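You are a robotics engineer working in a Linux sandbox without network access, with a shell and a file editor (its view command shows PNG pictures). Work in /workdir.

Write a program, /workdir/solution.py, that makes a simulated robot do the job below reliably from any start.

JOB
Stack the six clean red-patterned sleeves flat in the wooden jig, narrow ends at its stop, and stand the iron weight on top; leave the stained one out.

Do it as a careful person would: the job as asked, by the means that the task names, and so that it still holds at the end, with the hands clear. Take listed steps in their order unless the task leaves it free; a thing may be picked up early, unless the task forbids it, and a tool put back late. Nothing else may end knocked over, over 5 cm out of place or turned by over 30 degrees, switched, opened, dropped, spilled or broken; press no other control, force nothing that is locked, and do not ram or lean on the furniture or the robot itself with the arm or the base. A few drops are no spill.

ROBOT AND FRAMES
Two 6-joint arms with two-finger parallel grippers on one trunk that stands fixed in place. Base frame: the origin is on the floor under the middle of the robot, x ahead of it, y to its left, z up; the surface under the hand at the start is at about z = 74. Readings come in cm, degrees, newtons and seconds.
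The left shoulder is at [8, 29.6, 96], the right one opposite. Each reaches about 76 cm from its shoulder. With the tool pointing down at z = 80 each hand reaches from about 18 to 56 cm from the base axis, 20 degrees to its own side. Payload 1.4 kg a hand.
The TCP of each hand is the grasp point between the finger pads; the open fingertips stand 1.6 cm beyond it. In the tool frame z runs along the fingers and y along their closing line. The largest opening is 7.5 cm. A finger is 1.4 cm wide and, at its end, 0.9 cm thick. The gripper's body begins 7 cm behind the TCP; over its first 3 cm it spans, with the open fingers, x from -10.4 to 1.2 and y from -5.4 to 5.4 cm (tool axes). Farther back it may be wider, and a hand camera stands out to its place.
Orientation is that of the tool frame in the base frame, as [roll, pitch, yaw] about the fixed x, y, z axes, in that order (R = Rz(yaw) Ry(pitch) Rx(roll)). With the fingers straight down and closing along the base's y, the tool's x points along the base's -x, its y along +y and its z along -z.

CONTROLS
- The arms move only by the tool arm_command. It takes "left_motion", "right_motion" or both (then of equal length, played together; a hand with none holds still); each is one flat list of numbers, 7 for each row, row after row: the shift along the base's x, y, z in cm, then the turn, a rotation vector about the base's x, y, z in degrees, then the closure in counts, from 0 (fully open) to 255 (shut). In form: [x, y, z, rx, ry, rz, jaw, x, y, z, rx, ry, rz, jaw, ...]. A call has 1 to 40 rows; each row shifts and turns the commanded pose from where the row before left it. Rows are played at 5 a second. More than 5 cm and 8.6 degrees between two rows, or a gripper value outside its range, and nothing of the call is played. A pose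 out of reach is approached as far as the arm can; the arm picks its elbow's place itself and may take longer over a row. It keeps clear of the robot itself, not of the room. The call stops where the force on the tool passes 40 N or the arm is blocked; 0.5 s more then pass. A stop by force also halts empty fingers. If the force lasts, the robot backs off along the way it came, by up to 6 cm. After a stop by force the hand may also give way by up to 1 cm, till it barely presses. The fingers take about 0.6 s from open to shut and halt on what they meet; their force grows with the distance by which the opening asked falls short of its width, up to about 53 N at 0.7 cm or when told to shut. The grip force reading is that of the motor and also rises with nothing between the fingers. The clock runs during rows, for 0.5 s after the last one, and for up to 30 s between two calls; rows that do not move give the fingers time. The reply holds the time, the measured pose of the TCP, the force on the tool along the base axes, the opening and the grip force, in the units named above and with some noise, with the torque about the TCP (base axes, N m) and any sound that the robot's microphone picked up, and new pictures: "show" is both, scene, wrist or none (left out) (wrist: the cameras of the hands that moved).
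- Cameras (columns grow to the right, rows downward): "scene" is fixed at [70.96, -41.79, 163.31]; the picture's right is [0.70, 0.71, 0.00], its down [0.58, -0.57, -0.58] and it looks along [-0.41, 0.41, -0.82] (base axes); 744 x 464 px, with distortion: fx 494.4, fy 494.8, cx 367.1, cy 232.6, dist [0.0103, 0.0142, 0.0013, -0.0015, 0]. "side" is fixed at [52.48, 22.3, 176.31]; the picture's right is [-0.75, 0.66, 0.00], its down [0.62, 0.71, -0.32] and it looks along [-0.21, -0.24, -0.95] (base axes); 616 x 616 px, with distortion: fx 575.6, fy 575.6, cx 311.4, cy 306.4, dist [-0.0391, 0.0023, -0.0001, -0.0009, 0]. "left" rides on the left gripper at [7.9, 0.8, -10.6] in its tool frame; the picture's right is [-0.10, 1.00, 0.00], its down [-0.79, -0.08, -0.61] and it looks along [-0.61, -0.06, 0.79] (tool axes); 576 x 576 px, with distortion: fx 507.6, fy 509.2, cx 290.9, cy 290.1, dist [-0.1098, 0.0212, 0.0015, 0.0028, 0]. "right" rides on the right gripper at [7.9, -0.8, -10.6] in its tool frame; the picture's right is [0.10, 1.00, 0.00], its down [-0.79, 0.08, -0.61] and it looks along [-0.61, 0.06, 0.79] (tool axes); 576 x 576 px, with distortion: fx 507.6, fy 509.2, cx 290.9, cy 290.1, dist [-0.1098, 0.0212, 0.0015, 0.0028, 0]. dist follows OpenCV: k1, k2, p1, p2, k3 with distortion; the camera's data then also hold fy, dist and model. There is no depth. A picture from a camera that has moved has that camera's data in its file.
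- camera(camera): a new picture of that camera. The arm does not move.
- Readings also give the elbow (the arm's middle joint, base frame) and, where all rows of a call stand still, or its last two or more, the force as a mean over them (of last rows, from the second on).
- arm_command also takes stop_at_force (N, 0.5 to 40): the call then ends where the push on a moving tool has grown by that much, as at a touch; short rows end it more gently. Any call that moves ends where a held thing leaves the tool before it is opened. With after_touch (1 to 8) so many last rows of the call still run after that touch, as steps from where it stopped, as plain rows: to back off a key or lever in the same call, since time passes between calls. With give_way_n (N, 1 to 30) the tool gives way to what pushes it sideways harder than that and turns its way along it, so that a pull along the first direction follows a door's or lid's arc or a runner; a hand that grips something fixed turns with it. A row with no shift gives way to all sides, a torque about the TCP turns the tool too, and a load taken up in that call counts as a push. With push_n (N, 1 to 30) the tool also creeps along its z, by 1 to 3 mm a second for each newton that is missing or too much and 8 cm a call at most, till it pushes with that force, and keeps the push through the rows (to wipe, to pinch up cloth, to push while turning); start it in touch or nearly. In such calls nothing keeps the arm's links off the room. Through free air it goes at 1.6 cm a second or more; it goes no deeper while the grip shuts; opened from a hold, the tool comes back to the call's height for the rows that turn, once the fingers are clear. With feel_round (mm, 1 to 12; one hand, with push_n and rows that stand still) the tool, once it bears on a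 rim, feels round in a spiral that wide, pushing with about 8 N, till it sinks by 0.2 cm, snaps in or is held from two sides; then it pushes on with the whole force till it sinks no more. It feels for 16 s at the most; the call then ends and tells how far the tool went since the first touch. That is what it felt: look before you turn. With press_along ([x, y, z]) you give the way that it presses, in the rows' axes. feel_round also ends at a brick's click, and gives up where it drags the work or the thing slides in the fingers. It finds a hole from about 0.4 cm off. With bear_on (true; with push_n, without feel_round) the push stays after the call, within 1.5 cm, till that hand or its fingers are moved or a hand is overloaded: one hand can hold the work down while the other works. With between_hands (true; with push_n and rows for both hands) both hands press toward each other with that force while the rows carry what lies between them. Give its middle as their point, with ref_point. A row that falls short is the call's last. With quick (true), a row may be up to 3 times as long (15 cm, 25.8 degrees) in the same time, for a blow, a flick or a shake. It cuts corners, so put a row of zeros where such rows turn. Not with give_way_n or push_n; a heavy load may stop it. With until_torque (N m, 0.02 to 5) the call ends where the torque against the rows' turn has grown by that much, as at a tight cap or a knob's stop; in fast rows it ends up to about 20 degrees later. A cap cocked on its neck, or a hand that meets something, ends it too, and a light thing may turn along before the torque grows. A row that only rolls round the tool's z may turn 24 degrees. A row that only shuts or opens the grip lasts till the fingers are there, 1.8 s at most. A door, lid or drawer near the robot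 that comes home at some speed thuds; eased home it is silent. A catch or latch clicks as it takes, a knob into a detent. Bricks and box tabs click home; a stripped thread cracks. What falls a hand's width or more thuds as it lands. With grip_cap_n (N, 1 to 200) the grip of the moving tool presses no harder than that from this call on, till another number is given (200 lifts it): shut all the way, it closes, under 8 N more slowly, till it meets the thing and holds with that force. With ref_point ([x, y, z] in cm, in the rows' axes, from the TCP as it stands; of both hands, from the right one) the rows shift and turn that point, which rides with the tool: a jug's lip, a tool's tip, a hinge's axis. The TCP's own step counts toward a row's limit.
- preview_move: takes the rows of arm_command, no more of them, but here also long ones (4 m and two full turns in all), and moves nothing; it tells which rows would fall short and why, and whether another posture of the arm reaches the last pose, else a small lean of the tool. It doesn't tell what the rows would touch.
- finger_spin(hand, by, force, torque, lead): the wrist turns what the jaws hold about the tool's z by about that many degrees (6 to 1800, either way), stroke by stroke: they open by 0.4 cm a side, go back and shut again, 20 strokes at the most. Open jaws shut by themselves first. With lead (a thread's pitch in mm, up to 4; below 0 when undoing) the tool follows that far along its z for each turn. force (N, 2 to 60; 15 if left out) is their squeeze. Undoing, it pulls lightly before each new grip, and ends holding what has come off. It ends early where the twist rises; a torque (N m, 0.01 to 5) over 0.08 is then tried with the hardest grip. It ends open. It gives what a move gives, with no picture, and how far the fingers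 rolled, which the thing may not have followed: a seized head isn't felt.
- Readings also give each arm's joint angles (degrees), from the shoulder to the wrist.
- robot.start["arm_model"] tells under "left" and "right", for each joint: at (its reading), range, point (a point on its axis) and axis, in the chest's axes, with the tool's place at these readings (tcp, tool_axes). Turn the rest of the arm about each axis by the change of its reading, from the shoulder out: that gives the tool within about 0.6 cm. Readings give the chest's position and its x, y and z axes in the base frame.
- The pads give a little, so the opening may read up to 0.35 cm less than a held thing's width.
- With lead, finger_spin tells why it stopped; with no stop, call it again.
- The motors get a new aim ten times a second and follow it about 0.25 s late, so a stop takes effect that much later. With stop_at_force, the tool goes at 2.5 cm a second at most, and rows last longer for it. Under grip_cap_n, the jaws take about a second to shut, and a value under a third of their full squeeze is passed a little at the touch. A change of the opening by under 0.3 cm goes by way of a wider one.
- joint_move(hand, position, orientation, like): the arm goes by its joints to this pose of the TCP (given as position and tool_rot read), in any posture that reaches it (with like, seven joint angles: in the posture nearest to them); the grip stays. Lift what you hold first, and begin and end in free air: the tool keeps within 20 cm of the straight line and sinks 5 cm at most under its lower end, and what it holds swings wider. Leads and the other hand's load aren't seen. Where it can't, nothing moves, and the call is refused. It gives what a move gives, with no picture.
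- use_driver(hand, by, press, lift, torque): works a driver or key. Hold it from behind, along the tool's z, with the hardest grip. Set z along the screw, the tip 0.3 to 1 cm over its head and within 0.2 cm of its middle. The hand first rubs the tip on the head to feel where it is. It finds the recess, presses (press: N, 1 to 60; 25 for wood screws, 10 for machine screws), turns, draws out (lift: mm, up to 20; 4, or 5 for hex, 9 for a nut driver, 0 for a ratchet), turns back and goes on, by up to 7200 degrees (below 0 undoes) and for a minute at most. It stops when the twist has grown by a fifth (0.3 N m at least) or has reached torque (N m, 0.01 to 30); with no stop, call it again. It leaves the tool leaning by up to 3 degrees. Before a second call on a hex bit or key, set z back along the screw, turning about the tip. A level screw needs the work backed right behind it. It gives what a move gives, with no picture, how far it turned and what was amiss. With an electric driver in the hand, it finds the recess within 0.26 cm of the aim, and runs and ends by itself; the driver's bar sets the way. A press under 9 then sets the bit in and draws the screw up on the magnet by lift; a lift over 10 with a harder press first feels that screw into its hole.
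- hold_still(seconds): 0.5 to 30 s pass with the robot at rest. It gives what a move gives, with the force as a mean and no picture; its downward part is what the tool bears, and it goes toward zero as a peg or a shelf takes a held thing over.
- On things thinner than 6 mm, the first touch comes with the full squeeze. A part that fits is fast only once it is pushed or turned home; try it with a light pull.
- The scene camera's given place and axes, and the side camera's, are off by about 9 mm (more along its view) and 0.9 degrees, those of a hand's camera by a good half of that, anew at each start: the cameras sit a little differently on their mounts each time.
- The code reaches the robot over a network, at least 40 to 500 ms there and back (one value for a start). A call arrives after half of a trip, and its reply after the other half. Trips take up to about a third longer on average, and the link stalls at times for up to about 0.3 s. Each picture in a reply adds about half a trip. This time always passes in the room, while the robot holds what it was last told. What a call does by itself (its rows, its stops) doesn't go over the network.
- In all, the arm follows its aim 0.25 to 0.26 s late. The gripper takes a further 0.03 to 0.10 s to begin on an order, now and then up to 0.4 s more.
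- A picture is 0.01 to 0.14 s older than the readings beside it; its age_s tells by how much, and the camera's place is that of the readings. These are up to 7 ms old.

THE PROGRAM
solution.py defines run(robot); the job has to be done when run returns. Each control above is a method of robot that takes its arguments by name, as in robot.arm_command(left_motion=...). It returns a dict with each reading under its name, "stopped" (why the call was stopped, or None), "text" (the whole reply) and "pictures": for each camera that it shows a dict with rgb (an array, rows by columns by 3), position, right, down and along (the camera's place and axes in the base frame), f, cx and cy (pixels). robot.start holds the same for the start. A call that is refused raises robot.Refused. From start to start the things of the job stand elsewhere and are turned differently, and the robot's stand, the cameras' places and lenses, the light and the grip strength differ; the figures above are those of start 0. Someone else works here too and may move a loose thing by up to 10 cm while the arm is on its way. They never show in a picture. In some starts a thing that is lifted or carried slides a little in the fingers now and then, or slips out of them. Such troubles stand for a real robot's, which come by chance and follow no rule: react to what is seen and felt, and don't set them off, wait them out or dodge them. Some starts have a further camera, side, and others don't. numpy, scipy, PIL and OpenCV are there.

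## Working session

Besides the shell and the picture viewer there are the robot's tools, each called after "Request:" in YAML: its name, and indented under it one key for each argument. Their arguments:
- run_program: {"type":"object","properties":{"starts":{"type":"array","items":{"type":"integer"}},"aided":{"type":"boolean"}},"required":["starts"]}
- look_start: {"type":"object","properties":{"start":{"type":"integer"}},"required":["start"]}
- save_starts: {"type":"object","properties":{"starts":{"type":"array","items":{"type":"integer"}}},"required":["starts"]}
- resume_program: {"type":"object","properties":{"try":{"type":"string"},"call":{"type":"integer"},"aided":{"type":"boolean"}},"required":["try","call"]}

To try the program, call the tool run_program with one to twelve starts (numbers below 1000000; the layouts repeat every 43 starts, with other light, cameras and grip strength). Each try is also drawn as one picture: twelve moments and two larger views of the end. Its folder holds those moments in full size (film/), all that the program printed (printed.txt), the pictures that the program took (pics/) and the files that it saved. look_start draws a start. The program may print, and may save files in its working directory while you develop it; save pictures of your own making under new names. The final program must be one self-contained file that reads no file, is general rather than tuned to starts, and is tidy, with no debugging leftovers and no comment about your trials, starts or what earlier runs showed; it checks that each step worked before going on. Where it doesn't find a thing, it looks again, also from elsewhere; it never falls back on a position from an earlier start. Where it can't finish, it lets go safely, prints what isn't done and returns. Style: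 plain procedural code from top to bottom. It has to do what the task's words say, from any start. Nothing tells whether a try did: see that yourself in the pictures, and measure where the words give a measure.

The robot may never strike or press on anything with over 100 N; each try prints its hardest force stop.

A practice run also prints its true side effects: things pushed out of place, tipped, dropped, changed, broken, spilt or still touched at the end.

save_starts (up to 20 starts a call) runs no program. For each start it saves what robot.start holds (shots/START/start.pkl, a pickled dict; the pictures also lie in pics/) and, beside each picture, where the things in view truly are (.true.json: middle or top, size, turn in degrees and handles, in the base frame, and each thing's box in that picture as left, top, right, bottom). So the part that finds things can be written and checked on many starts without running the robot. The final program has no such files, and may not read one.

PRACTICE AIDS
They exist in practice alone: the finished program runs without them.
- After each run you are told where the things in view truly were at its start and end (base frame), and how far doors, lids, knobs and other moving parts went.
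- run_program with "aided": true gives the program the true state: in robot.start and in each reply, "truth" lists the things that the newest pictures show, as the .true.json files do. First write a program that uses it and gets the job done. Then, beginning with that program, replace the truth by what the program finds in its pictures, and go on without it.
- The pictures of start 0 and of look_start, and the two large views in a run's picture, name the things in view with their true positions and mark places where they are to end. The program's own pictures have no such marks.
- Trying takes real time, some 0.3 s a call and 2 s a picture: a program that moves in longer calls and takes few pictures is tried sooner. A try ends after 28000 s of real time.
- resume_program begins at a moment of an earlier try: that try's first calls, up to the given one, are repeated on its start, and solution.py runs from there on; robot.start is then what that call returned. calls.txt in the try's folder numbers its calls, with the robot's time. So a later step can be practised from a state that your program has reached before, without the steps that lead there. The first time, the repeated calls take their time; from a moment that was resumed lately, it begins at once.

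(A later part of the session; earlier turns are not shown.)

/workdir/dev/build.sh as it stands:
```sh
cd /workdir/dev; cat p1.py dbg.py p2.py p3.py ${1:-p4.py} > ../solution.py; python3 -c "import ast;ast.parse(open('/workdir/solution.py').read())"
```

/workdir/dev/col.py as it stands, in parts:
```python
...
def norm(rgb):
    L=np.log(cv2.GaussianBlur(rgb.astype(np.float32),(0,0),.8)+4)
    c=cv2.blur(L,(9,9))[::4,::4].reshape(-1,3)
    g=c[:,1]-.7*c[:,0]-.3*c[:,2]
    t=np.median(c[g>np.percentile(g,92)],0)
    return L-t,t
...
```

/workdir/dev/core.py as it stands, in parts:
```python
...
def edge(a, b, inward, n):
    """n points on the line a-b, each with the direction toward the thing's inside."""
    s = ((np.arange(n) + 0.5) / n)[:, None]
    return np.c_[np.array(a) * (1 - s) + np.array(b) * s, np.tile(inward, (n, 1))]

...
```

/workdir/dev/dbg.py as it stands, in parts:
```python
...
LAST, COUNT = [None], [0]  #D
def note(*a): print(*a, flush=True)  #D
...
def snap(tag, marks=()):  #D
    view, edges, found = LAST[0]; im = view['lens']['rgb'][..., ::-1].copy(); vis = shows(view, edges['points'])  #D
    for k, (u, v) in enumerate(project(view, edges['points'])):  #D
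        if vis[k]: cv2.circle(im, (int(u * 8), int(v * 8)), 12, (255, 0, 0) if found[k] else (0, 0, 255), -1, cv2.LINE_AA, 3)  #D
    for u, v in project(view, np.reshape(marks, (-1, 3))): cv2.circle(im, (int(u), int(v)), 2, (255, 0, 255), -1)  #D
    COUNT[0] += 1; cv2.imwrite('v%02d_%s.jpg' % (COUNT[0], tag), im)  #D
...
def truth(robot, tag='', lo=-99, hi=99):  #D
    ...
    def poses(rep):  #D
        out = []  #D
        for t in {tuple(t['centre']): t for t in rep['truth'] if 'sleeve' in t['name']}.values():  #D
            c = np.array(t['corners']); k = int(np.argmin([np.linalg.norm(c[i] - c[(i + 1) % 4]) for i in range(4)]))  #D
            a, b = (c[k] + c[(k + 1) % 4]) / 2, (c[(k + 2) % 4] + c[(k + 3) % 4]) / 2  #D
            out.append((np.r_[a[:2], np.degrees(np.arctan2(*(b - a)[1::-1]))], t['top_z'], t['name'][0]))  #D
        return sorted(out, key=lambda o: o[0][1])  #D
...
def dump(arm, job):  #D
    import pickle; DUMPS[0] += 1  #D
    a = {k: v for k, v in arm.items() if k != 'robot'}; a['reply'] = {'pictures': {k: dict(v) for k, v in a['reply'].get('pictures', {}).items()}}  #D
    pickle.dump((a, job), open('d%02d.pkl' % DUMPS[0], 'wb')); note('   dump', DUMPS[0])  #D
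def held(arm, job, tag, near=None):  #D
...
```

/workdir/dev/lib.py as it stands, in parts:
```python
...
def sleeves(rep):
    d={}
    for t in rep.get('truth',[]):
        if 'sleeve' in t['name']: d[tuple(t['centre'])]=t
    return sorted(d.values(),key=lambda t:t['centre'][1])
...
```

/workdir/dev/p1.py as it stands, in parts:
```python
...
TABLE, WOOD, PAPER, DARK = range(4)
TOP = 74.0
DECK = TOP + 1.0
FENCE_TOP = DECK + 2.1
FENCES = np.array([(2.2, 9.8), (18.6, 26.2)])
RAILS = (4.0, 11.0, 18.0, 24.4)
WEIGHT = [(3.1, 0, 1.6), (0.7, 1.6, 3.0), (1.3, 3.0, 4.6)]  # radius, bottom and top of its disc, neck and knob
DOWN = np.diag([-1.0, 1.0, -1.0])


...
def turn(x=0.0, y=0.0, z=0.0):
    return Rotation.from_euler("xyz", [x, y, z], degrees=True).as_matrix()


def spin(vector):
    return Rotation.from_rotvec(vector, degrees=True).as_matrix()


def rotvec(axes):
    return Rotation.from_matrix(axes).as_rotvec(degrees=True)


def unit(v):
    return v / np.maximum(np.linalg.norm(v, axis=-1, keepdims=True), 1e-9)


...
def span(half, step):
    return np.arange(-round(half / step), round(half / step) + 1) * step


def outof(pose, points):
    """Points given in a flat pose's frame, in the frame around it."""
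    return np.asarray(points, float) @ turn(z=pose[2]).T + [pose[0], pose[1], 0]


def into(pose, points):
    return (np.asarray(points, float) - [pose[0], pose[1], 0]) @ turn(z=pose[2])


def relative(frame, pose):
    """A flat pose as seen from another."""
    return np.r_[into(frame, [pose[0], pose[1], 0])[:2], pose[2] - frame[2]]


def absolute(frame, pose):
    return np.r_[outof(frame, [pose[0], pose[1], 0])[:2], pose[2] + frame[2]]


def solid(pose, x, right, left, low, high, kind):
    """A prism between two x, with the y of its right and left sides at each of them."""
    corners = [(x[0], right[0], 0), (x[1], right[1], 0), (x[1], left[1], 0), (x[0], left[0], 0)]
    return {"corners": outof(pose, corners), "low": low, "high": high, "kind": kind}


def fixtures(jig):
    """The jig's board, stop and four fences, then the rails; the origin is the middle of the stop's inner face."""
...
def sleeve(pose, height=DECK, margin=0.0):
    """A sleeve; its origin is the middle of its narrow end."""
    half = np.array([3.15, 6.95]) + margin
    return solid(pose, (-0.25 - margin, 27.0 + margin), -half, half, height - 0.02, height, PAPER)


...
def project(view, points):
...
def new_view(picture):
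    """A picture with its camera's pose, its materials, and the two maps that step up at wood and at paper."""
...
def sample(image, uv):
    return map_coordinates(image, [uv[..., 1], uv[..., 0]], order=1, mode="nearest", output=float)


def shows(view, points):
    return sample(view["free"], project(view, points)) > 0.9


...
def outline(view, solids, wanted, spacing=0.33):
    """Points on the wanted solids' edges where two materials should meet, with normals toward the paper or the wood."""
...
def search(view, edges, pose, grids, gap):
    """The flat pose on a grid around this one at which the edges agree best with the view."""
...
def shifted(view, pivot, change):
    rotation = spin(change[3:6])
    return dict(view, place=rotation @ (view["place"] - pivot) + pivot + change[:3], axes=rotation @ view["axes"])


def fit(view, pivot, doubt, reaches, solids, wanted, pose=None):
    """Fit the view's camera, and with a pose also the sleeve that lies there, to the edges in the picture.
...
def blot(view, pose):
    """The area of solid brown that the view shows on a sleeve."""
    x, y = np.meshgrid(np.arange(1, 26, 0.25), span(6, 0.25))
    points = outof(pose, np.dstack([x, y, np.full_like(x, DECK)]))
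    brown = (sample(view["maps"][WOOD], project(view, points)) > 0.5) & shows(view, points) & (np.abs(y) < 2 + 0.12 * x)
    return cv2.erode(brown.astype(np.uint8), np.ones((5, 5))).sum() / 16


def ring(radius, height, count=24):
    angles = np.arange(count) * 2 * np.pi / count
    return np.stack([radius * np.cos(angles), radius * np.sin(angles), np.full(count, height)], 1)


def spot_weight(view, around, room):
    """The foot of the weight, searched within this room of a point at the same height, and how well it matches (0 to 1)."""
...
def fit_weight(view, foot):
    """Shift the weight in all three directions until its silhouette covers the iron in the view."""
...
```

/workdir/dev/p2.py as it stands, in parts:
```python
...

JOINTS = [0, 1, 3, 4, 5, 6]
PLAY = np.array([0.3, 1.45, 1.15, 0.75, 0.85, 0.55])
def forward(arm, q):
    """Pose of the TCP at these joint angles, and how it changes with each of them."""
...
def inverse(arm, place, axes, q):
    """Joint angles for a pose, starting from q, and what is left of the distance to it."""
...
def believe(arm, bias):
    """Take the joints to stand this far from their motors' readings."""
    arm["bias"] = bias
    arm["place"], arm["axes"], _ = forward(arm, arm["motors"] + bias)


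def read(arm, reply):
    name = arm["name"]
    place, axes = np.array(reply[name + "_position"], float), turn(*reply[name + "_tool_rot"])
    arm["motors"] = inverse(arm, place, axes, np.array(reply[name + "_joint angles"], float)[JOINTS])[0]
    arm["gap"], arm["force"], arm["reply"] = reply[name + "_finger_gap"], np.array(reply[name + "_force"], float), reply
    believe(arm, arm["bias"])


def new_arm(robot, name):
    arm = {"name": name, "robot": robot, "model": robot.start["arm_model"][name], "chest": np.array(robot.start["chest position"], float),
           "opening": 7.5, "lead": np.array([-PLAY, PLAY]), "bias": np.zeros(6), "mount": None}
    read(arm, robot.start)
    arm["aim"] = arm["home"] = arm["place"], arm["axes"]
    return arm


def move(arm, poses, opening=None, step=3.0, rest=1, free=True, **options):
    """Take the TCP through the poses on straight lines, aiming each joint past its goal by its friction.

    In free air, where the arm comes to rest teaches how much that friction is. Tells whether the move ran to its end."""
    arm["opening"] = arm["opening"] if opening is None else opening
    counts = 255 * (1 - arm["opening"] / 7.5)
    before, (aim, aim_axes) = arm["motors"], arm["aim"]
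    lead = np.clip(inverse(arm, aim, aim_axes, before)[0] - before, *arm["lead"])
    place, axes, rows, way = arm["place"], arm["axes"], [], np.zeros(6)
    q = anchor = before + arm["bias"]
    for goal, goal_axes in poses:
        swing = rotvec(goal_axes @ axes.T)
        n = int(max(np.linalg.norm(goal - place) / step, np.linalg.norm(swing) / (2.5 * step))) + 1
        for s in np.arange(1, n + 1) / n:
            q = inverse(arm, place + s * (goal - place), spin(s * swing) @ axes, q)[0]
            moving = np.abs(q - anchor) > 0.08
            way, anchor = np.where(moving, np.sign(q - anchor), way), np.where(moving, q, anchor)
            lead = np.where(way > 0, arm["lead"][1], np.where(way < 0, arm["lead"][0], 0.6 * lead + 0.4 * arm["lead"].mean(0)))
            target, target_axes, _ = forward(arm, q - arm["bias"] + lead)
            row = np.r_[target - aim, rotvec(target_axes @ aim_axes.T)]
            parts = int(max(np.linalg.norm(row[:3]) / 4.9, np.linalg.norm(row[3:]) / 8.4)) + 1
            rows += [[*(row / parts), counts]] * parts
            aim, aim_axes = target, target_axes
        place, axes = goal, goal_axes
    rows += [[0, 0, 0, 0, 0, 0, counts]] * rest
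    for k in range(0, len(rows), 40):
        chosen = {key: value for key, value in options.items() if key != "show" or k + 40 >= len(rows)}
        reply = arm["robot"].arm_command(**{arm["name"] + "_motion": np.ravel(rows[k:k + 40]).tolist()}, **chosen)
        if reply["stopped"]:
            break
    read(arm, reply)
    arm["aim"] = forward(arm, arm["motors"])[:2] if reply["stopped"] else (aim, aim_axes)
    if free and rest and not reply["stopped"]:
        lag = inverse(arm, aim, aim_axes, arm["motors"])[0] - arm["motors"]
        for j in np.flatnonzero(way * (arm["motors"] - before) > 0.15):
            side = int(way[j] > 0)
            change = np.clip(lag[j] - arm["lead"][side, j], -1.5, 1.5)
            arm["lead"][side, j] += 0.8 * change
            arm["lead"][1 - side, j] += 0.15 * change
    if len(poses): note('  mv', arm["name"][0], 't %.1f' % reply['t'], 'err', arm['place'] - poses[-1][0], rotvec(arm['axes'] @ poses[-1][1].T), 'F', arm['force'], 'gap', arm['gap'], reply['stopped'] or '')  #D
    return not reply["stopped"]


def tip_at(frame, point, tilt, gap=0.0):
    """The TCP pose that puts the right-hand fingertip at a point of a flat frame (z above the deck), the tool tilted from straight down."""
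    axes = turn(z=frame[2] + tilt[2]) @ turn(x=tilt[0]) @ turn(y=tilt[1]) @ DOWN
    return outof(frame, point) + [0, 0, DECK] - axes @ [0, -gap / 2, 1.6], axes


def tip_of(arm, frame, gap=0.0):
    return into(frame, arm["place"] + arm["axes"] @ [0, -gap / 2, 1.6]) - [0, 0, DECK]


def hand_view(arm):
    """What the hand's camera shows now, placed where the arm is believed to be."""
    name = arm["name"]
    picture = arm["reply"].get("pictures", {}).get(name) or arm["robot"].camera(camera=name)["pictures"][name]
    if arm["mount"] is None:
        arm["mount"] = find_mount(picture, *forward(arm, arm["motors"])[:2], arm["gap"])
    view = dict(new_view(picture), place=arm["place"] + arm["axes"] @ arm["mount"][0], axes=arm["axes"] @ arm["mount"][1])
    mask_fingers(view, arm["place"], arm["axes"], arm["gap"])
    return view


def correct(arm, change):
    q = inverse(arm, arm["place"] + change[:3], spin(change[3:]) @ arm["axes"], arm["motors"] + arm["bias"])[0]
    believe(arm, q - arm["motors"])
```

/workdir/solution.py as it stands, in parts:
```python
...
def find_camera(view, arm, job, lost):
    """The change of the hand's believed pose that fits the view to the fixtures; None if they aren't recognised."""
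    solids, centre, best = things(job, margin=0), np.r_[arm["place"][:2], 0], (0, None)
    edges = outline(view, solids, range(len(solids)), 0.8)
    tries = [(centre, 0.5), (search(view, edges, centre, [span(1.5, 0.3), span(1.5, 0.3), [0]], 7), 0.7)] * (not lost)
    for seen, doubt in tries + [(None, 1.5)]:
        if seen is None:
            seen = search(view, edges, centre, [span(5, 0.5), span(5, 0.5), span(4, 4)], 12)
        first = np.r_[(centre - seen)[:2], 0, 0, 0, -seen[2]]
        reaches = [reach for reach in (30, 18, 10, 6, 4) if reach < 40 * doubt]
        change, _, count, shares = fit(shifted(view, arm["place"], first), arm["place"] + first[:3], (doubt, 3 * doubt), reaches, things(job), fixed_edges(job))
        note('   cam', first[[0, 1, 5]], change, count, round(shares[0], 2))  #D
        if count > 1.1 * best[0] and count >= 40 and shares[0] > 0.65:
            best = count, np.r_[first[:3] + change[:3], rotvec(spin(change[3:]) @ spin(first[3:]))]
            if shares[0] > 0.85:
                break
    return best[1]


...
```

View /workdir/dev/a.png

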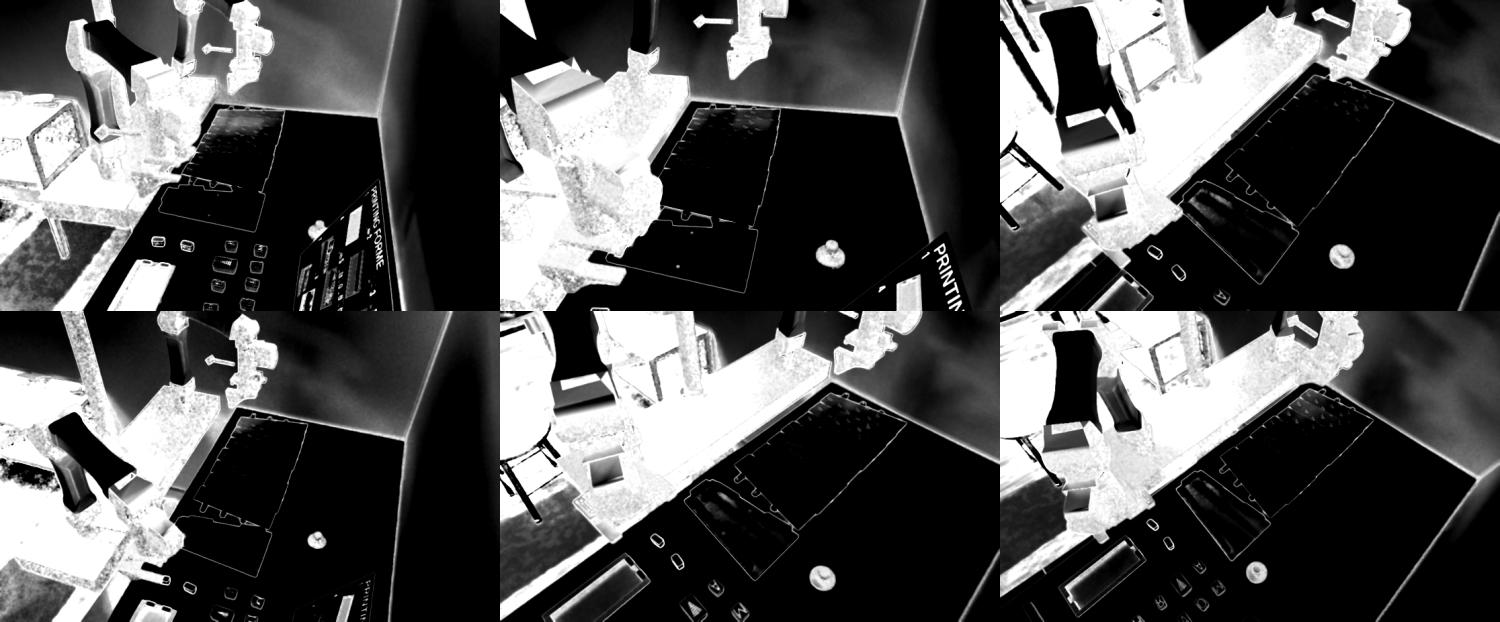

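```bash
cd /workdir; python3 - <<'E'
s=open('dev/p2.py').read()
s=s.replace('''def move(arm, poses, opening=None, step=3.0, rest=1, free=True, **options):
    """Take the TCP through the poses on straight lines, aiming each joint past its goal by its friction.

    In free air, where the arm comes to rest teaches how much that friction is. Tells whether the move ran to its end."""''',
'''def move(arm, poses, opening=None, step=3.0, rest=1, free=True, **options):
    """Take the TCP through the poses on straight lines, aiming each joint past its goal by its friction.

    In free air, where the arm comes to rest teaches how much that friction is, and a stopped move is finished slowly."""''')
s=s.replace("place, axes, rows, way = arm[\"place\"], arm[\"axes\"], [], np.zeros(6)","place, axes, rows, passed, way = arm[\"place\"], arm[\"axes\"], [], [], np.zeros(6)")
s=s.replace("    for goal, goal_axes in poses:\n","    for k, (goal, goal_axes) in enumerate(poses):\n")
s=s.replace("            aim, aim_axes = target, target_axes\n","            passed.append((place + (s - 0.5 / n) * (goal - place), k))\n            aim, aim_axes = target, target_axes\n")
s=s.replace('''    return not reply["stopped"]
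''','''    if reply["stopped"] and free and len(poses):
        if "stop_at_force" in options:
            raise Unfinished("the %s arm is blocked" % arm["name"])
        k = min(passed, key=lambda point: np.linalg.norm(point[0] - arm["place"]))[1]
        move(arm, poses[k:], step=1, rest=rest, stop_at_force=30, **options)
''')
s=s.replace('''JOINTS = [0''','''class Unfinished(Exception):
    """A step failed although it was tried again."""


JOINTS = [0''')
s=s.replace('''def hand_view(arm):''','''def touch(arm, frame, point, tilt, gap=0.0):
    """Lower the fingertip toward this point, and on past it, until something holds it up. Returns its height there."""
    for depth in point[2] - np.array([0, 0.5, 1.0]):
        move(arm, [tip_at(frame, (point[0], point[1], depth), tilt, gap)], step=1, free=False)
        level = tip_of(arm, frame, gap)[2]
        note('   touch', tip_of(arm, frame, gap) - [point[0], point[1], 0], depth)  #D
        if level > depth + 0.3:
            break
    return level


def outward(arm, point):
    return unit((point - arm["chest"] - arm["model"]["point"][0]) * [1, 1, 0])


def bearing(arm, point):
    return np.degrees(np.arctan2(*outward(arm, point)[1::-1]))


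def reaches(arm, pose, spare=2.5):
    return inverse(arm, pose[0] + spare * outward(arm, pose[0]), pose[1], arm["motors"])[1] < 0.05


def withdraw(arm):
    """Straight up, then back to where the arm began."""
    lift = arm["place"] + [0, 0, max(0, DECK + 10 - arm["place"][2])] - outward(arm, arm["place"])
    move(arm, [(lift, arm["axes"]), arm["home"]], 7.5 if arm["opening"] else 0, rest=0)


def hand_view(arm):''')
open('dev/p2.py','w').write(s)
E
cat > dev/p3.py <<'E'


# ---------------------------------------------------------------- looking

def things(job, without=None, margin=1.0):
    """The fixtures and the paper that may hide them; the sleeves on the rails are drawn larger by the margin."""
    parts = fixtures(job["jig"]) + [sleeve(pose, DECK, margin) for k, pose in job["row"].items() if k != without]
    return parts + [solid(job["jig"], (0, 30), (-4, -8.3), (4, 8.3), DECK, DECK + 0.2, PAPER)] * (job["stacked"] > 0)


def fixed_edges(job):
    return range(len(fixtures(job["jig"])))


def new_job(jig):
    """The jig, and where on the rails beside it to look for the sleeves, the topmost first."""
    return {"jig": jig, "row": {k: absolute(jig, (0.2, 16.5 + 7 * k, 0)) for k in range(SLEEVES)}, "stacked": 0}


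def survey(view):
    """Where the scene camera sees the jig with the row of sleeves."""
    jig = np.array([28.0, -17.0, 0.0])
    for grids, gap in (([span(18, 1), span(25, 1), span(12, 4)], 3), ([span(1, 0.25), span(1, 0.25), span(3, 0.5)], 1.5)):
        solids = things(new_job(jig), margin=0)
        jig = search(view, outline(view, solids, range(len(solids)), 1.5), jig, grids, gap)
    return jig


def find_camera(view, arm, job):
    """The change of the hand's believed pose that fits the view to the fixtures; None if they aren't recognised."""
    solids, centre, best = things(job, margin=0), np.r_[arm["place"][:2], 0], (0, None)
    edges = outline(view, solids, range(len(solids)), 0.8)
    tries = [(centre, 0.5), (search(view, edges, centre, [span(1.5, 0.3), span(1.5, 0.3), [0]], 7), 0.7)] * arm["located"]
    for seen, doubt in tries + [(None, 1.5)]:
        if seen is None:
            seen = search(view, edges, centre, [span(5, 0.5), span(5, 0.5), span(4, 4)], 12)
        first = np.r_[(centre - seen)[:2], 0, 0, 0, -seen[2]]
        reaches = [reach for reach in (30, 18, 10, 6, 4) if reach < 40 * doubt]
        change, _, count, shares = fit(shifted(view, arm["place"], first), arm["place"] + first[:3], (doubt, 3 * doubt), reaches, things(job), fixed_edges(job))
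        note('   cam', first[[0, 1, 5]], change, count, round(shares[0], 2))  #D
        if count > 1.1 * best[0] and count >= 40 and shares[0] > 0.65:
            best = count, np.r_[first[:3] + change[:3], rotvec(spin(change[3:]) @ spin(first[3:]))]
            if shares[0] > 0.85:
                break
    return best[1]


def look(arm, job):
    """Correct the arm's bias by its camera's picture. Returns the corrected view, or None."""
    view = hand_view(arm)
    dump(arm, job)  #D
    change = find_camera(view, arm, job)
    if change is None:
        snap('nolook')  #D
        return None
    view = shifted(view, arm["place"], change)
    correct(arm, change)
    arm["located"] = True
    return view


def look_at_jig(arm, job, heights=(9, 13, 17)):
    for height in heights:
        move(arm, [tip_at(job["jig"], (7, -3, height), (40, 0, -14))], 7.5, rest=2, show="wrist")
        view = look(arm, job)
        if view is not None:
            return view
    raise Unfinished("the jig is not recognised")


def find_jig(right):
    """Find the jig and the stained sleeve from above, then place the jig where the right arm's readings have it."""
    view = new_view(right["robot"].start["pictures"]["scene"])
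    job = seen = new_job(survey(view))
    blots = [blot(view, pose) for pose in seen["row"].values()]
    look_at_jig(right, job, (13, 17, 21))
    shift = np.r_[(forward(right, right["motors"])[0] - right["place"])[:2], 0]
    correct(right, np.r_[shift, 0, 0, 0])
    job = dict(new_job(seen["jig"] + shift), scene_shift=shift, stained=np.argmax(blots) if max(blots) > 3 else None)
    move(right, [tip_at(job["jig"], (15, -7.5, 5), (61, RAKE, EDGE_YAW))], 2, rest=2, show="wrist")
    look(right, job)
    job["bias at jig"] = right["bias"]
    return job


def find_sleeve(arm, job, k):
    """Look for sleeve k where it was last known, then from higher up and farther around. Notes its pose; returns the view."""
    for height, grids, gap in ((9, (span(2.5, 0.25), span(3, 0.25), span(10, 1)), 6), (14, (span(6, 0.5), span(8, 0.5), span(20, 2)), 9),
                               (19, (span(10, 0.5), span(14, 0.5), span(30, 3)), 9)):
        pose = job["row"][k]
        if arm["name"] == "right":
            spot = tip_at(pose * [1, 1, 0], (9, -8 - (height - 9) / 2, height), (44, 0, -14))
        else:
            middle = outof(pose, (14, -1, 0))
            spot = tip_at((*middle[:2], min(bearing(arm, middle), -15)), (-9, 0, height + 1), (0, 0, 0))
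        move(arm, [spot], 7.5, rest=2, show="wrist")
        view = look(arm, job)
        if view is None:
            continue
        solids = things(job, without=k)
        pose = search(view, outline(view, solids + [sleeve(pose, DECK + 0.03)], [len(solids)], 0.7), pose, grids, gap)
        change, pose, count, shares = fit(view, arm["place"], (0.2, 0.6), (10, 6, 4, 4), solids, fixed_edges(job), pose)
        note('   sleeve', k, relative(job["jig"], pose), change, count, np.round(shares, 2), 'blot', blot(view, pose)); snap('sleeve%d' % k)  #D
        if shares[1] > 0.6:
            correct(arm, change)
            job["row"][k] = pose
            return view
    raise Unfinished("sleeve %d of the row is not found" % (k + 1))


# ---------------------------------------------------------------- sleeves

def drag(arm, start, goal, point, level):
    """Press the shut fingertips on a point of a sleeve, at about this level, and slide it from one flat pose to another."""
    heading = min(bearing(arm, (outof(start, point) + outof(goal, point)) / 2), 0) - start[2]
    for lean in range(8, 48, 8):
        tilt = (0, -lean, heading)
        x, y, z = np.add(point, [0, 0, level]) + turn(z=heading) @ turn(y=-lean) @ [0.65, 0, 0]
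        if all(reaches(arm, tip_at(pose, (x, y, z + 4), tilt)) for pose in (start, goal)):
            break
    note('   drag', relative(start, goal), tilt)  #D
    move(arm, [tip_at(start, (x, y, z + h), tilt) for h in (5, 1.5)], 0)
    z = touch(arm, start, (x, y, z - 1.1), tilt)
    move(arm, [tip_at(goal, (x, y, z - 0.6), tilt)], step=1.2, free=False)
    move(arm, [tip_at(goal, (x, y, z + 4), tilt)], step=2, rest=0)


def slide(left, job, k, y):
    """Slide sleeve k along the rails until it lies square, this far from the jig."""
    jig = job["jig"]
    for attempt in range(5):
        find_sleeve(left, job, k)
        start = relative(jig, job["row"][k])
        middle = outof(start, (14, 0, 0))[1]
        if abs(middle - y) < 1.5 + 0.3 * attempt and abs(start[2]) < 6 + attempt:
            withdraw(left)
            return
        rail = min(RAILS[1:3], key=lambda x: abs(x - start[0] - 14))
        point = into(start, (rail, outof(start, (rail, -1.5, 0))[1], 0))
        goal = absolute(jig, (rail - point[0], y, 0))
        drag(left, job["row"][k], goal, point, 0)
        job["row"][k] = goal
        truth(left["robot"], 'dragged', 8, 70)  #D
    raise Unfinished("sleeve %d of the row does not slide" % (k + 1))


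def scoop_site(job, k):
    """Where the near edge of sleeve k crosses between the middle rails, and the yaw of a finger pad along that edge."""
    x, y, yaw = relative(job["jig"], absolute(job["row"][k], (15.5, -5.3, 0)))
    return absolute(job["jig"], (np.clip(x, 14.0, 15.4), y, 0)), EDGE_YAW + yaw


def within_reach(right, job, k):
    site, yaw = scoop_site(job, k)
    return reaches(right, tip_at(site, (0, 2, -0.5), (30, RAKE, yaw), SCOOP_GAP), 3.5)


def scoop(arm, job, k, clearance):
    """Skim the lower finger over the table and under the edge of sleeve k, turn it flatter, shut and lift.

    Returns how far from its narrow end the sleeve is held, or None."""
    site, yaw = scoop_site(job, k)
    upright, flat = (30, RAKE, yaw), (52, RAKE, yaw)
    held(arm, job, 'before')  #D
    move(arm, [tip_at(site, p, upright, SCOOP_GAP) for p in ((-0.5, -1.2, 4.5), (0, -0.7, 1.6))], SCOOP_GAP, step=2)
    table = touch(arm, site, (0, -0.7, -1.4), upright, SCOOP_GAP)
    for y, z in ((-1.2, 0.28), (-0.4, 0.13), (0.4, 0.03), (1.5, 0)):
        move(arm, [tip_at(site, (0, y, table + clearance + z), upright, SCOOP_GAP)], step=0.5, free=y < 1)
        note('   slid', tip_of(arm, site, SCOOP_GAP) - [0, 0, table])  #D
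    grip = tip_of(arm, job["row"][k], SCOOP_GAP)[0]
    move(arm, [tip_at(site, (0, 2.1, table + 1.0), flat, SCOOP_GAP)], step=1.2, rest=0)
    move(arm, [], 0, rest=4)
    note('   shut', round(grip, 2), tip_of(arm, job["row"][k]), arm["gap"])  #D
    job["row"][k] = job["row"][k] + [0, 1, 0]
    move(arm, [tip_at(site, p, flat) for p in ((0, 2.5, 4), (0, 0, 10))], step=2, rest=0)
    return grip if arm["gap"] > HELD else None


def lay(arm, job, grip):
    """Bring the held sleeve down between the fences, a little back where they are wider apart, and slide it up to the stop."""
    x, y = grip + 0.2, -4.0
    believe(arm, job["bias at jig"])
    way = [(x + 4, y + 4.5, 13, 72), (x + 4, y + 2.2, 8.5, 72), (x + 2.5, y + 0.7, 5.2, 67), (x, y, 2.5, 61),
           (x, y - 3, 2.5, 61), (x, y - 3.5, 5, 61)]
    way = [tip_at(job["jig"], p[:3], (p[3], RAKE, EDGE_YAW)) for p in way]
    move(arm, way[:1], step=2.5, rest=0)
    move(arm, way[1:4], step=1.5, rest=2)
    held(arm, job, 'low')  #D
    move(arm, [], 2, rest=3)
    move(arm, way[4:], step=1.2, rest=2, show="wrist")
    job["stacked"] += 1
    if look(arm, job) is not None:
        job["bias at jig"] = arm["bias"]
    truth(arm["robot"], 'laid')  #D


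def stack_faults(view, job):
    """How much of each fence's top is under paper, by side and end, and how far the paper stands out at the wide end."""
    def paper(x, y, z):
        points = outof(job["jig"], np.stack(np.broadcast_arrays(x, y, z), -1))
        return sample(view["maps"][PAPER], project(view, points)), shows(view, points)

    x = np.linspace(*FENCES.T, 16, axis=1)
    tops, seen = paper(x, np.reshape([-1, 1], (2, 1, 1)) * (3.85 + 0.12 * x), FENCE_TOP)
    ends = paper(np.arange(24, 34, 0.1), span(4, 1)[:, None], DECK + 0.1 * job["stacked"] + 0.1)[0]
    note('   faults', (tops * seen).sum(2).ravel(), seen.sum(2).ravel(), 24 + 0.1 * (ends > 0.5).sum(1) - 27)  #D
    return (tops * seen).sum(2) / np.maximum(seen.sum(2), 6), np.median(24 + 0.1 * (ends > 0.5).sum(1)) - 27


def settle(right, job):
    view = look_at_jig(right, job)
    snap('check')  #D
    stack_faults(view, job)


def make_room(right, job):
    move(right, [tip_at(job["jig"], (8, -14, 14), (40, 0, -14))], 7.5, rest=0)


def stack_sleeve(right, left, job, k):
    """Take sleeve k to the jig, unless it turns out to be stained."""
    for clearance in (0.17, 0.1, 0.2, 0.05, 0.25, 0.12, 0.17):
        if not within_reach(right, job, k) and relative(job["jig"], job["row"][k])[1] > STATION + 2:
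            make_room(right, job)
            slide(left, job, k, STATION)
        if blot(find_sleeve(right, job, k), job["row"][k]) > 3:
            job["stained"] = k
            return
        grip = scoop(right, job, k, clearance)
        if grip is not None:
            del job["row"][k]
            lay(right, job, grip)
            settle(right, job)
            return
    raise Unfinished("sleeve %d of the row could not be picked up" % (k + 1))


def stack_sleeves(right, left, job):
    """Stack the clean sleeves from the top of the row down. The stained one is slid off those under it, and back afterward."""
    places = dict(job["row"])
    for k in range(SLEEVES):
        note('SLEEVE', k)  #D
        if k != job["stained"]:
            stack_sleeve(right, left, job, k)
        if k == job["stained"] and k < SLEEVES - 1:
            make_room(right, job)
            slide(left, job, k, PARKING)
    make_room(right, job)
    for k in job["row"]:
        slide(left, job, k, relative(job["jig"], places[k])[1])
E
cat > dev/p4.py <<'E'


# ---------------------------------------------------------------- weight

def camera_clear(job, place, axes):
    camera = place + axes @ [7.9, 0, -10.6]
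    gaps = [np.hypot(max(0, -cv2.pointPolygonTest(part["corners"][:, :2].astype(np.float32), tuple(camera[:2]), True)), max(0, camera[2] - part["high"]))
            for part in things(job, margin=0)]
    return min(gaps + [camera[2] - TOP]) > 2.8 and (camera[0] > 22 or camera[2] > 90)


def stance(arm, job, knob, lean):
    """Tool axes with this lean in which the arm can take the knob with its camera clear of everything, or None."""
    for swing in (0, 12, -12, 24, -24, 36, -36, 50, -50):
        axes = turn(z=bearing(arm, knob) + swing) @ turn(y=-lean) @ DOWN
        if all(camera_clear(job, knob - back * axes[:, 2], axes) for back in (0, 2, 4)) and reaches(arm, (knob + [0, 0, 3], axes), 2):
            return axes
    return None


def plan_weight(arms, job, knob, goal):
    """The arm that can carry the weight most upright, and its tool axes for taking it and for setting it down."""
    for lean, arm in itertools.product((10, 20, 30, 36, 42, 47, 51, 54, 57), arms):
        taking, setting = stance(arm, job, knob, lean), stance(arm, job, goal, lean)
        if taking is not None and setting is not None:
            note('   plan', arm['name'], lean, knob, np.degrees(np.arctan2([taking[1, 2], setting[1, 2]], [taking[0, 2], setting[0, 2]])))  #D
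            return arm, taking, setting
    raise Unfinished("the weight is out of reach")


def find_weight(arms, job):
    """Roughly where the weight's knob is, by the scene camera."""
    for arm in arms:
        withdraw(arm)
    view = new_view(arms[0]["robot"].camera(camera="scene")["pictures"]["scene"])
    foot, match = spot_weight(view, (58, -5, TOP), (28, 45))
    note('   scene weight', foot + job["scene_shift"], match)  #D
    return foot + job["scene_shift"] + KNOB


def see_knob(arm, knob, room):
    """Where the hand's camera shows the knob, within this room of where it is expected; None if it isn't there."""
    view = hand_view(arm)
    dump(arm, {'knob': knob})  #D
    foot, match = spot_weight(view, knob - KNOB, (room, room))
    note('   knob', foot + KNOB - knob, round(match, 2), fit_weight(view, foot) + KNOB - knob); wsnap(view, fit_weight(view, foot))  #D
    return fit_weight(view, foot) + KNOB if match > 0.5 else None


def take_weight(arm, knob, axes):
    """Close in on the knob, looking twice on the way, and lift it. Tells whether it is held."""
    move(arm, [(knob - 9 * axes[:, 2] + [0, 0, 4], axes)], 7.5, rest=0)
    for back, room in ((9, 7), (4, 2)):
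        move(arm, [(knob - back * axes[:, 2], axes)], step=2, rest=2, show="wrist")
        knob = see_knob(arm, knob, room)
        if knob is None or not reaches(arm, (knob, axes), 0):
            return False
    move(arm, [(knob, axes)], step=1.2, rest=2)
    move(arm, [], 0, rest=5)
    if arm["gap"] > 1:
        move(arm, [(arm["place"] + [0, 0, 5], axes)], step=1.2, free=False)
    return arm["gap"] > 1


def set_down(arm, knob, axes):
    """Lower the held weight until it stands, let go and back off."""
    for depth in (0.8, 1.5, 2.2):
        move(arm, [(knob - [0, 0, depth], axes)], step=0.6, rest=2, free=False)
        if arm["place"][2] > knob[2] - depth + 0.4:
            break
    move(arm, [(arm["place"], axes)], free=False)
    move(arm, [], 7.5, rest=4)
    knob = arm["place"]
    move(arm, [(knob - 2 * axes[:, 2] + [0, 0, 1], axes), (knob - 8 * axes[:, 2], axes)], step=1.5, rest=2, show="wrist")
    return knob


def place_weight(arms, job):
    goal = outof(job["jig"], (15, 0, DECK + 0.12 * job["stacked"])) + KNOB
    for attempt in range(5):
        knob = find_weight(arms, job)
        arm, taking, setting = plan_weight(arms, job, knob, goal)
        if not take_weight(arm, knob, taking):
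            move(arm, [], 7.5, rest=3)
            continue
        move(arm, [(goal + [0, 0, 3.5], setting)], step=2, free=False)
        if arm["gap"] < 1:
            move(arm, [], 7.5, rest=3)
            continue
        if see_knob(arm, set_down(arm, goal, setting), 2) is not None:
            return
    raise Unfinished("the weight could not be stood on the stack")


# ---------------------------------------------------------------- the job

def run(robot):
    right, left = new_arm(robot, "right"), new_arm(robot, "left")
    try:
        job = find_jig(right)
        stack_sleeves(right, left, job)
        place_weight((right, left), job)
    except (Unfinished, robot.Refused) as reason:
        print("Not done:", reason)
    for arm in (right, left):
        withdraw(arm)
    truth(robot, 'end')  #D
E
cat >> dev/dbg.py <<'E'
def wsnap(view, foot):  #D
    im = view['lens']['rgb'][..., ::-1].copy()  #D
    for r, lo, hi in WEIGHT:  #D
        for z in (lo, hi):  #D
            for u, v in project(view, foot + ring(r, z)): cv2.circle(im, (int(u), int(v)), 1, (255, 0, 255), -1)  #D
    COUNT[0] += 1; cv2.imwrite('v%02d_weight.jpg' % COUNT[0], np.hstack([im, cv2.cvtColor((255 * view['iron'] * view['free']).astype(np.uint8), cv2.COLOR_GRAY2BGR)]))  #D
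E
python3 - <<'E'
s=open('/workdir/dev/p1.py').read()
s=s.replace("DOWN = np.diag([-1.0, 1.0, -1.0])\n",'''KNOB = np.array([0, 0, 3.7])
SLEEVES = 7
PARKING, STATION = 16.0, 30.5  # from the jig along the rails: for the stained sleeve, and for those beyond the right arm's reach
DOWN = np.diag([-1.0, 1.0, -1.0])
RAKE, EDGE_YAW = -15, -7  # the fingers' slant in the plane of their pads, and the direction of a sleeve's near edge
SCOOP_GAP, HELD = 3.4, 0.06
''')
open('/workdir/dev/p1.py','w').write(s)
s=open('/workdir/dev/p2.py').read()
s=s.replace('"bias": np.zeros(6), "mount": None}','"bias": np.zeros(6), "mount": None, "located": False}')
open('/workdir/dev/p2.py','w').write(s)
s=open('/workdir/dev/p3.py').read()
s=s.replace("        reaches = [reach for","        ranges = [reach for").replace("(doubt, 3 * doubt), reaches,","(doubt, 3 * doubt), ranges,")
open('/workdir/dev/p3.py','w').write(s)
E
sh dev/build.sh; python3 -m pyflakes solution.py 2>&1 | head
```

```text
python3.13: No module named pyflakes
```

Request:
run_program:
  starts: [13]
  aided: true

```text
start 13: the program ran to its end; ended at 385 s after 199 calls; force stops 0; side effects: none; picture: runs/033_start13/film.png
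truly, at the start (base frame, cm): red-patterned sleeve middle [43.4, 49.2, 75.0]; red-patterned sleeve middle [43.7, 41.9, 75.0]; red-patterned sleeve middle [44.0, 35.1, 75.0]; red-patterned sleeve middle [43.4, 27.9, 75.0]; red-patterned sleeve middle [44.0, 14.0, 75.0]; red-patterned sleeve middle [43.4, 6.9, 75.0]; round iron weight middle [64.6, 9.7, 76.3], turned 29.0 degrees; steel printing frame middle [36.0, -44.5, 74.9], turned -90.0 degrees; red locking key middle [33.5, -27.0, 75.0], turned -83.0 degrees; red locking key middle [41.5, -27.0, 75.0], turned -98.0 degrees; stained red-patterned sleeve middle [43.7, 21.2, 75.0]; letter r block middle [52.8, -38.0, 75.2], turned -96.0 degrees; spit picture block middle [52.8, -31.5, 75.2], turned -2.0 degrees; letter a block middle [52.8, -25.0, 75.2], turned -87.0 degrees; yellow spacing bar middle [38.5, -62.0, 74.6], turned 2.0 degrees; letter a block middle [60.5, -36.1, 75.2], turned 88.0 degrees
truly, at the end (base frame, cm): red-patterned sleeve middle [44.8, -10.0, 75.9]; red-patterned sleeve middle [44.6, -10.3, 75.9]; red-patterned sleeve middle [45.2, -10.5, 75.8]; red-patterned sleeve middle [44.7, -10.5, 75.7]; red-patterned sleeve middle [44.5, -10.2, 75.4]; red-patterned sleeve middle [44.5, -10.1, 75.3]; round iron weight middle [45.7, -6.7, 77.7], turned -29.0 degrees; steel printing frame middle [36.0, -44.5, 74.9], turned -90.0 degrees; red locking key middle [33.5, -27.0, 75.0], turned -83.0 degrees; red locking key middle [41.5, -27.0, 75.0], turned -98.0 degrees; stained red-patterned sleeve middle [45.1, 20.0, 75.0]; letter r block middle [52.8, -38.0, 75.2], turned -96.0 degrees; spit picture block middle [52.8, -31.5, 75.2], turned -2.0 degrees; letter a block middle [52.8, -25.0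, 75.2], turned -87.0 degrees; yellow spacing bar middle [38.5, -62.0, 74.6], turned 2.0 degrees; letter a block middle [60.5, -36.1, 75.2], turned 88.0 degrees
 0.03  0.04 -0.35] [-0.07  0.06 -0.24] F [-3.2 -0.3 -3.4] gap 7.46 
   scene weight [64.69  9.16 74.  ] 0.7489779861067598
   plan left 42 [64.69  9.16 77.7 ] [-19.54 -45.84]
  mv l t 334.5 err [-0.67 -0.01 -0.31] [ 0.46  1.39 -0.19] F [-8.8  2.9 -1.3] gap 7.46 
  mv l t 335.9 err [-0.76  0.37 -0.97] [ 0.71  1.62 -0.06] F [-0.6 -0.7  1.5] gap 7.46 
   dump 34
   knob [-0.7  0.   0. ] 0.89 [ 0.59 -0.39 -0.69]
  mv l t 338.0 err [-0.22 -0.13  0.21] [-0.06 -0.23 -0.12] F [-9.1  3.4  0.6] gap 7.46 
   dump 35
   knob [ 0.7 -0.7  0. ] 0.74 [-0.49 -0.23  0.38]
  mv l t 340.1 err [ 0.74 -0.1   0.63] [-0.58 -1.63 -0.12] F [-10.4   4.8   1. ] gap 7.46 
  mv l t 344.0 err [-1.54  0.71 -3.57] [1.77 4.75 0.08] F [-1.5  0.4 -8. ] gap 2.57 
  mv l t 346.6 err [ 9.65  8.59 -1.08] [ 1.43  0.54 11.47] F [-7.   2.8  0.1] gap 0.0 stopped in row 10 (left hand): the held thing left the tool; the commanded pose is now the measured one
  mv r t 349.7 err [-0.3   0.09 -0.76] [0.46 1.32 0.19] F [-5.3  0.8 -2.8] gap 7.5 
  mv l t 353.6 err [1.78 0.3  0.61] [ 1.01 -2.42  1.19] F [3.8 0.2 3. ] gap 7.48 
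   scene weight [57.69  2.16 74.  ] 0.7335411400900362
   plan left 30 [57.69  2.16 77.7 ] [-28.3  -45.84]
  mv l t 358.1 err [1.1  0.64 0.43] [ 0.14 -0.79  1.42] F [-9.4  4.9 -1.1] gap 7.48 
  mv l t 359.7 err [1.03 0.67 0.05] [ 0.48 -0.53  0.92] F [-0.7  0.6  1.7] gap 7.48 
   dump 36
   knob [-0.7  0.   0. ] 0.79 [ 0.33 -0.3  -0.66]
  mv l t 362.1 err [1.62 0.43 1.11] [-0.5  -2.15  1.17] F [-11.3   6.1   0. ] gap 7.48 
   dump 37
   knob [ 0.  -0.7  0. ] 0.81 [-0.22  0.09  0.41]
  mv l t 364.4 err [1.15 0.69 1.18] [-0.1  -1.23  1.22] F [-12.3   6.7   0.3] gap 7.48 
  mv l t 368.7 err [-0.09  1.   -1.74] [1.58 2.4  0.96] F [-14.5   6.2  -5.1] gap 2.4 
  mv l t 371.5 err [-0.11  1.44 -2.25] [3.14 1.59 1.13] F [ 5.9 -7.7 -5.4] gap 2.41 
  mv l t 373.6 err [1.2  0.35 1.44] [-0.99 -1.76  1.22] F [ 1.1 -1.   5.3] gap 2.41 
  mv l t 374.6 err [0.95 1.1  0.08] [-0.4  -0.38  1.46] F [-9.3  7.7 -0.6] gap 2.41 
  mv l t 379.6 err [ 1.29  0.89 -0.27] [-0.13 -0.99  1.41] F [ 5.8 -5.8 -0.3] gap 7.46 
   dump 38
   knob [-1.4  1.4  0. ] 0.79 [-1.03  0.81 -1.13]
  mv r t 381.0 err [-0.55  0.25 -0.6 ] [0.59 2.01 0.08] F [-6.4  0.2 -1.6] gap 7.5 
  mv l t 384.7 err [ 0.99 -0.02  0.05] [ 0.61 -1.02  0.57] F [ 2.8 -0.3  0. ] gap 7.46 
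     TRUE end [ 1.  -0.6 -0.1] z0.9 [ 1.  -0.5 -0.3] z0.5 [ 1.1 -0.3 -2. ] z2.9 [ 1.2  0.1 -4.3] z2.9 [ 1.3  0.2 -2.5] z2.9 [ 1.8  0.4 -6. ] z3.1 s[ 1.5 29.6 -0.4] z0.1
```

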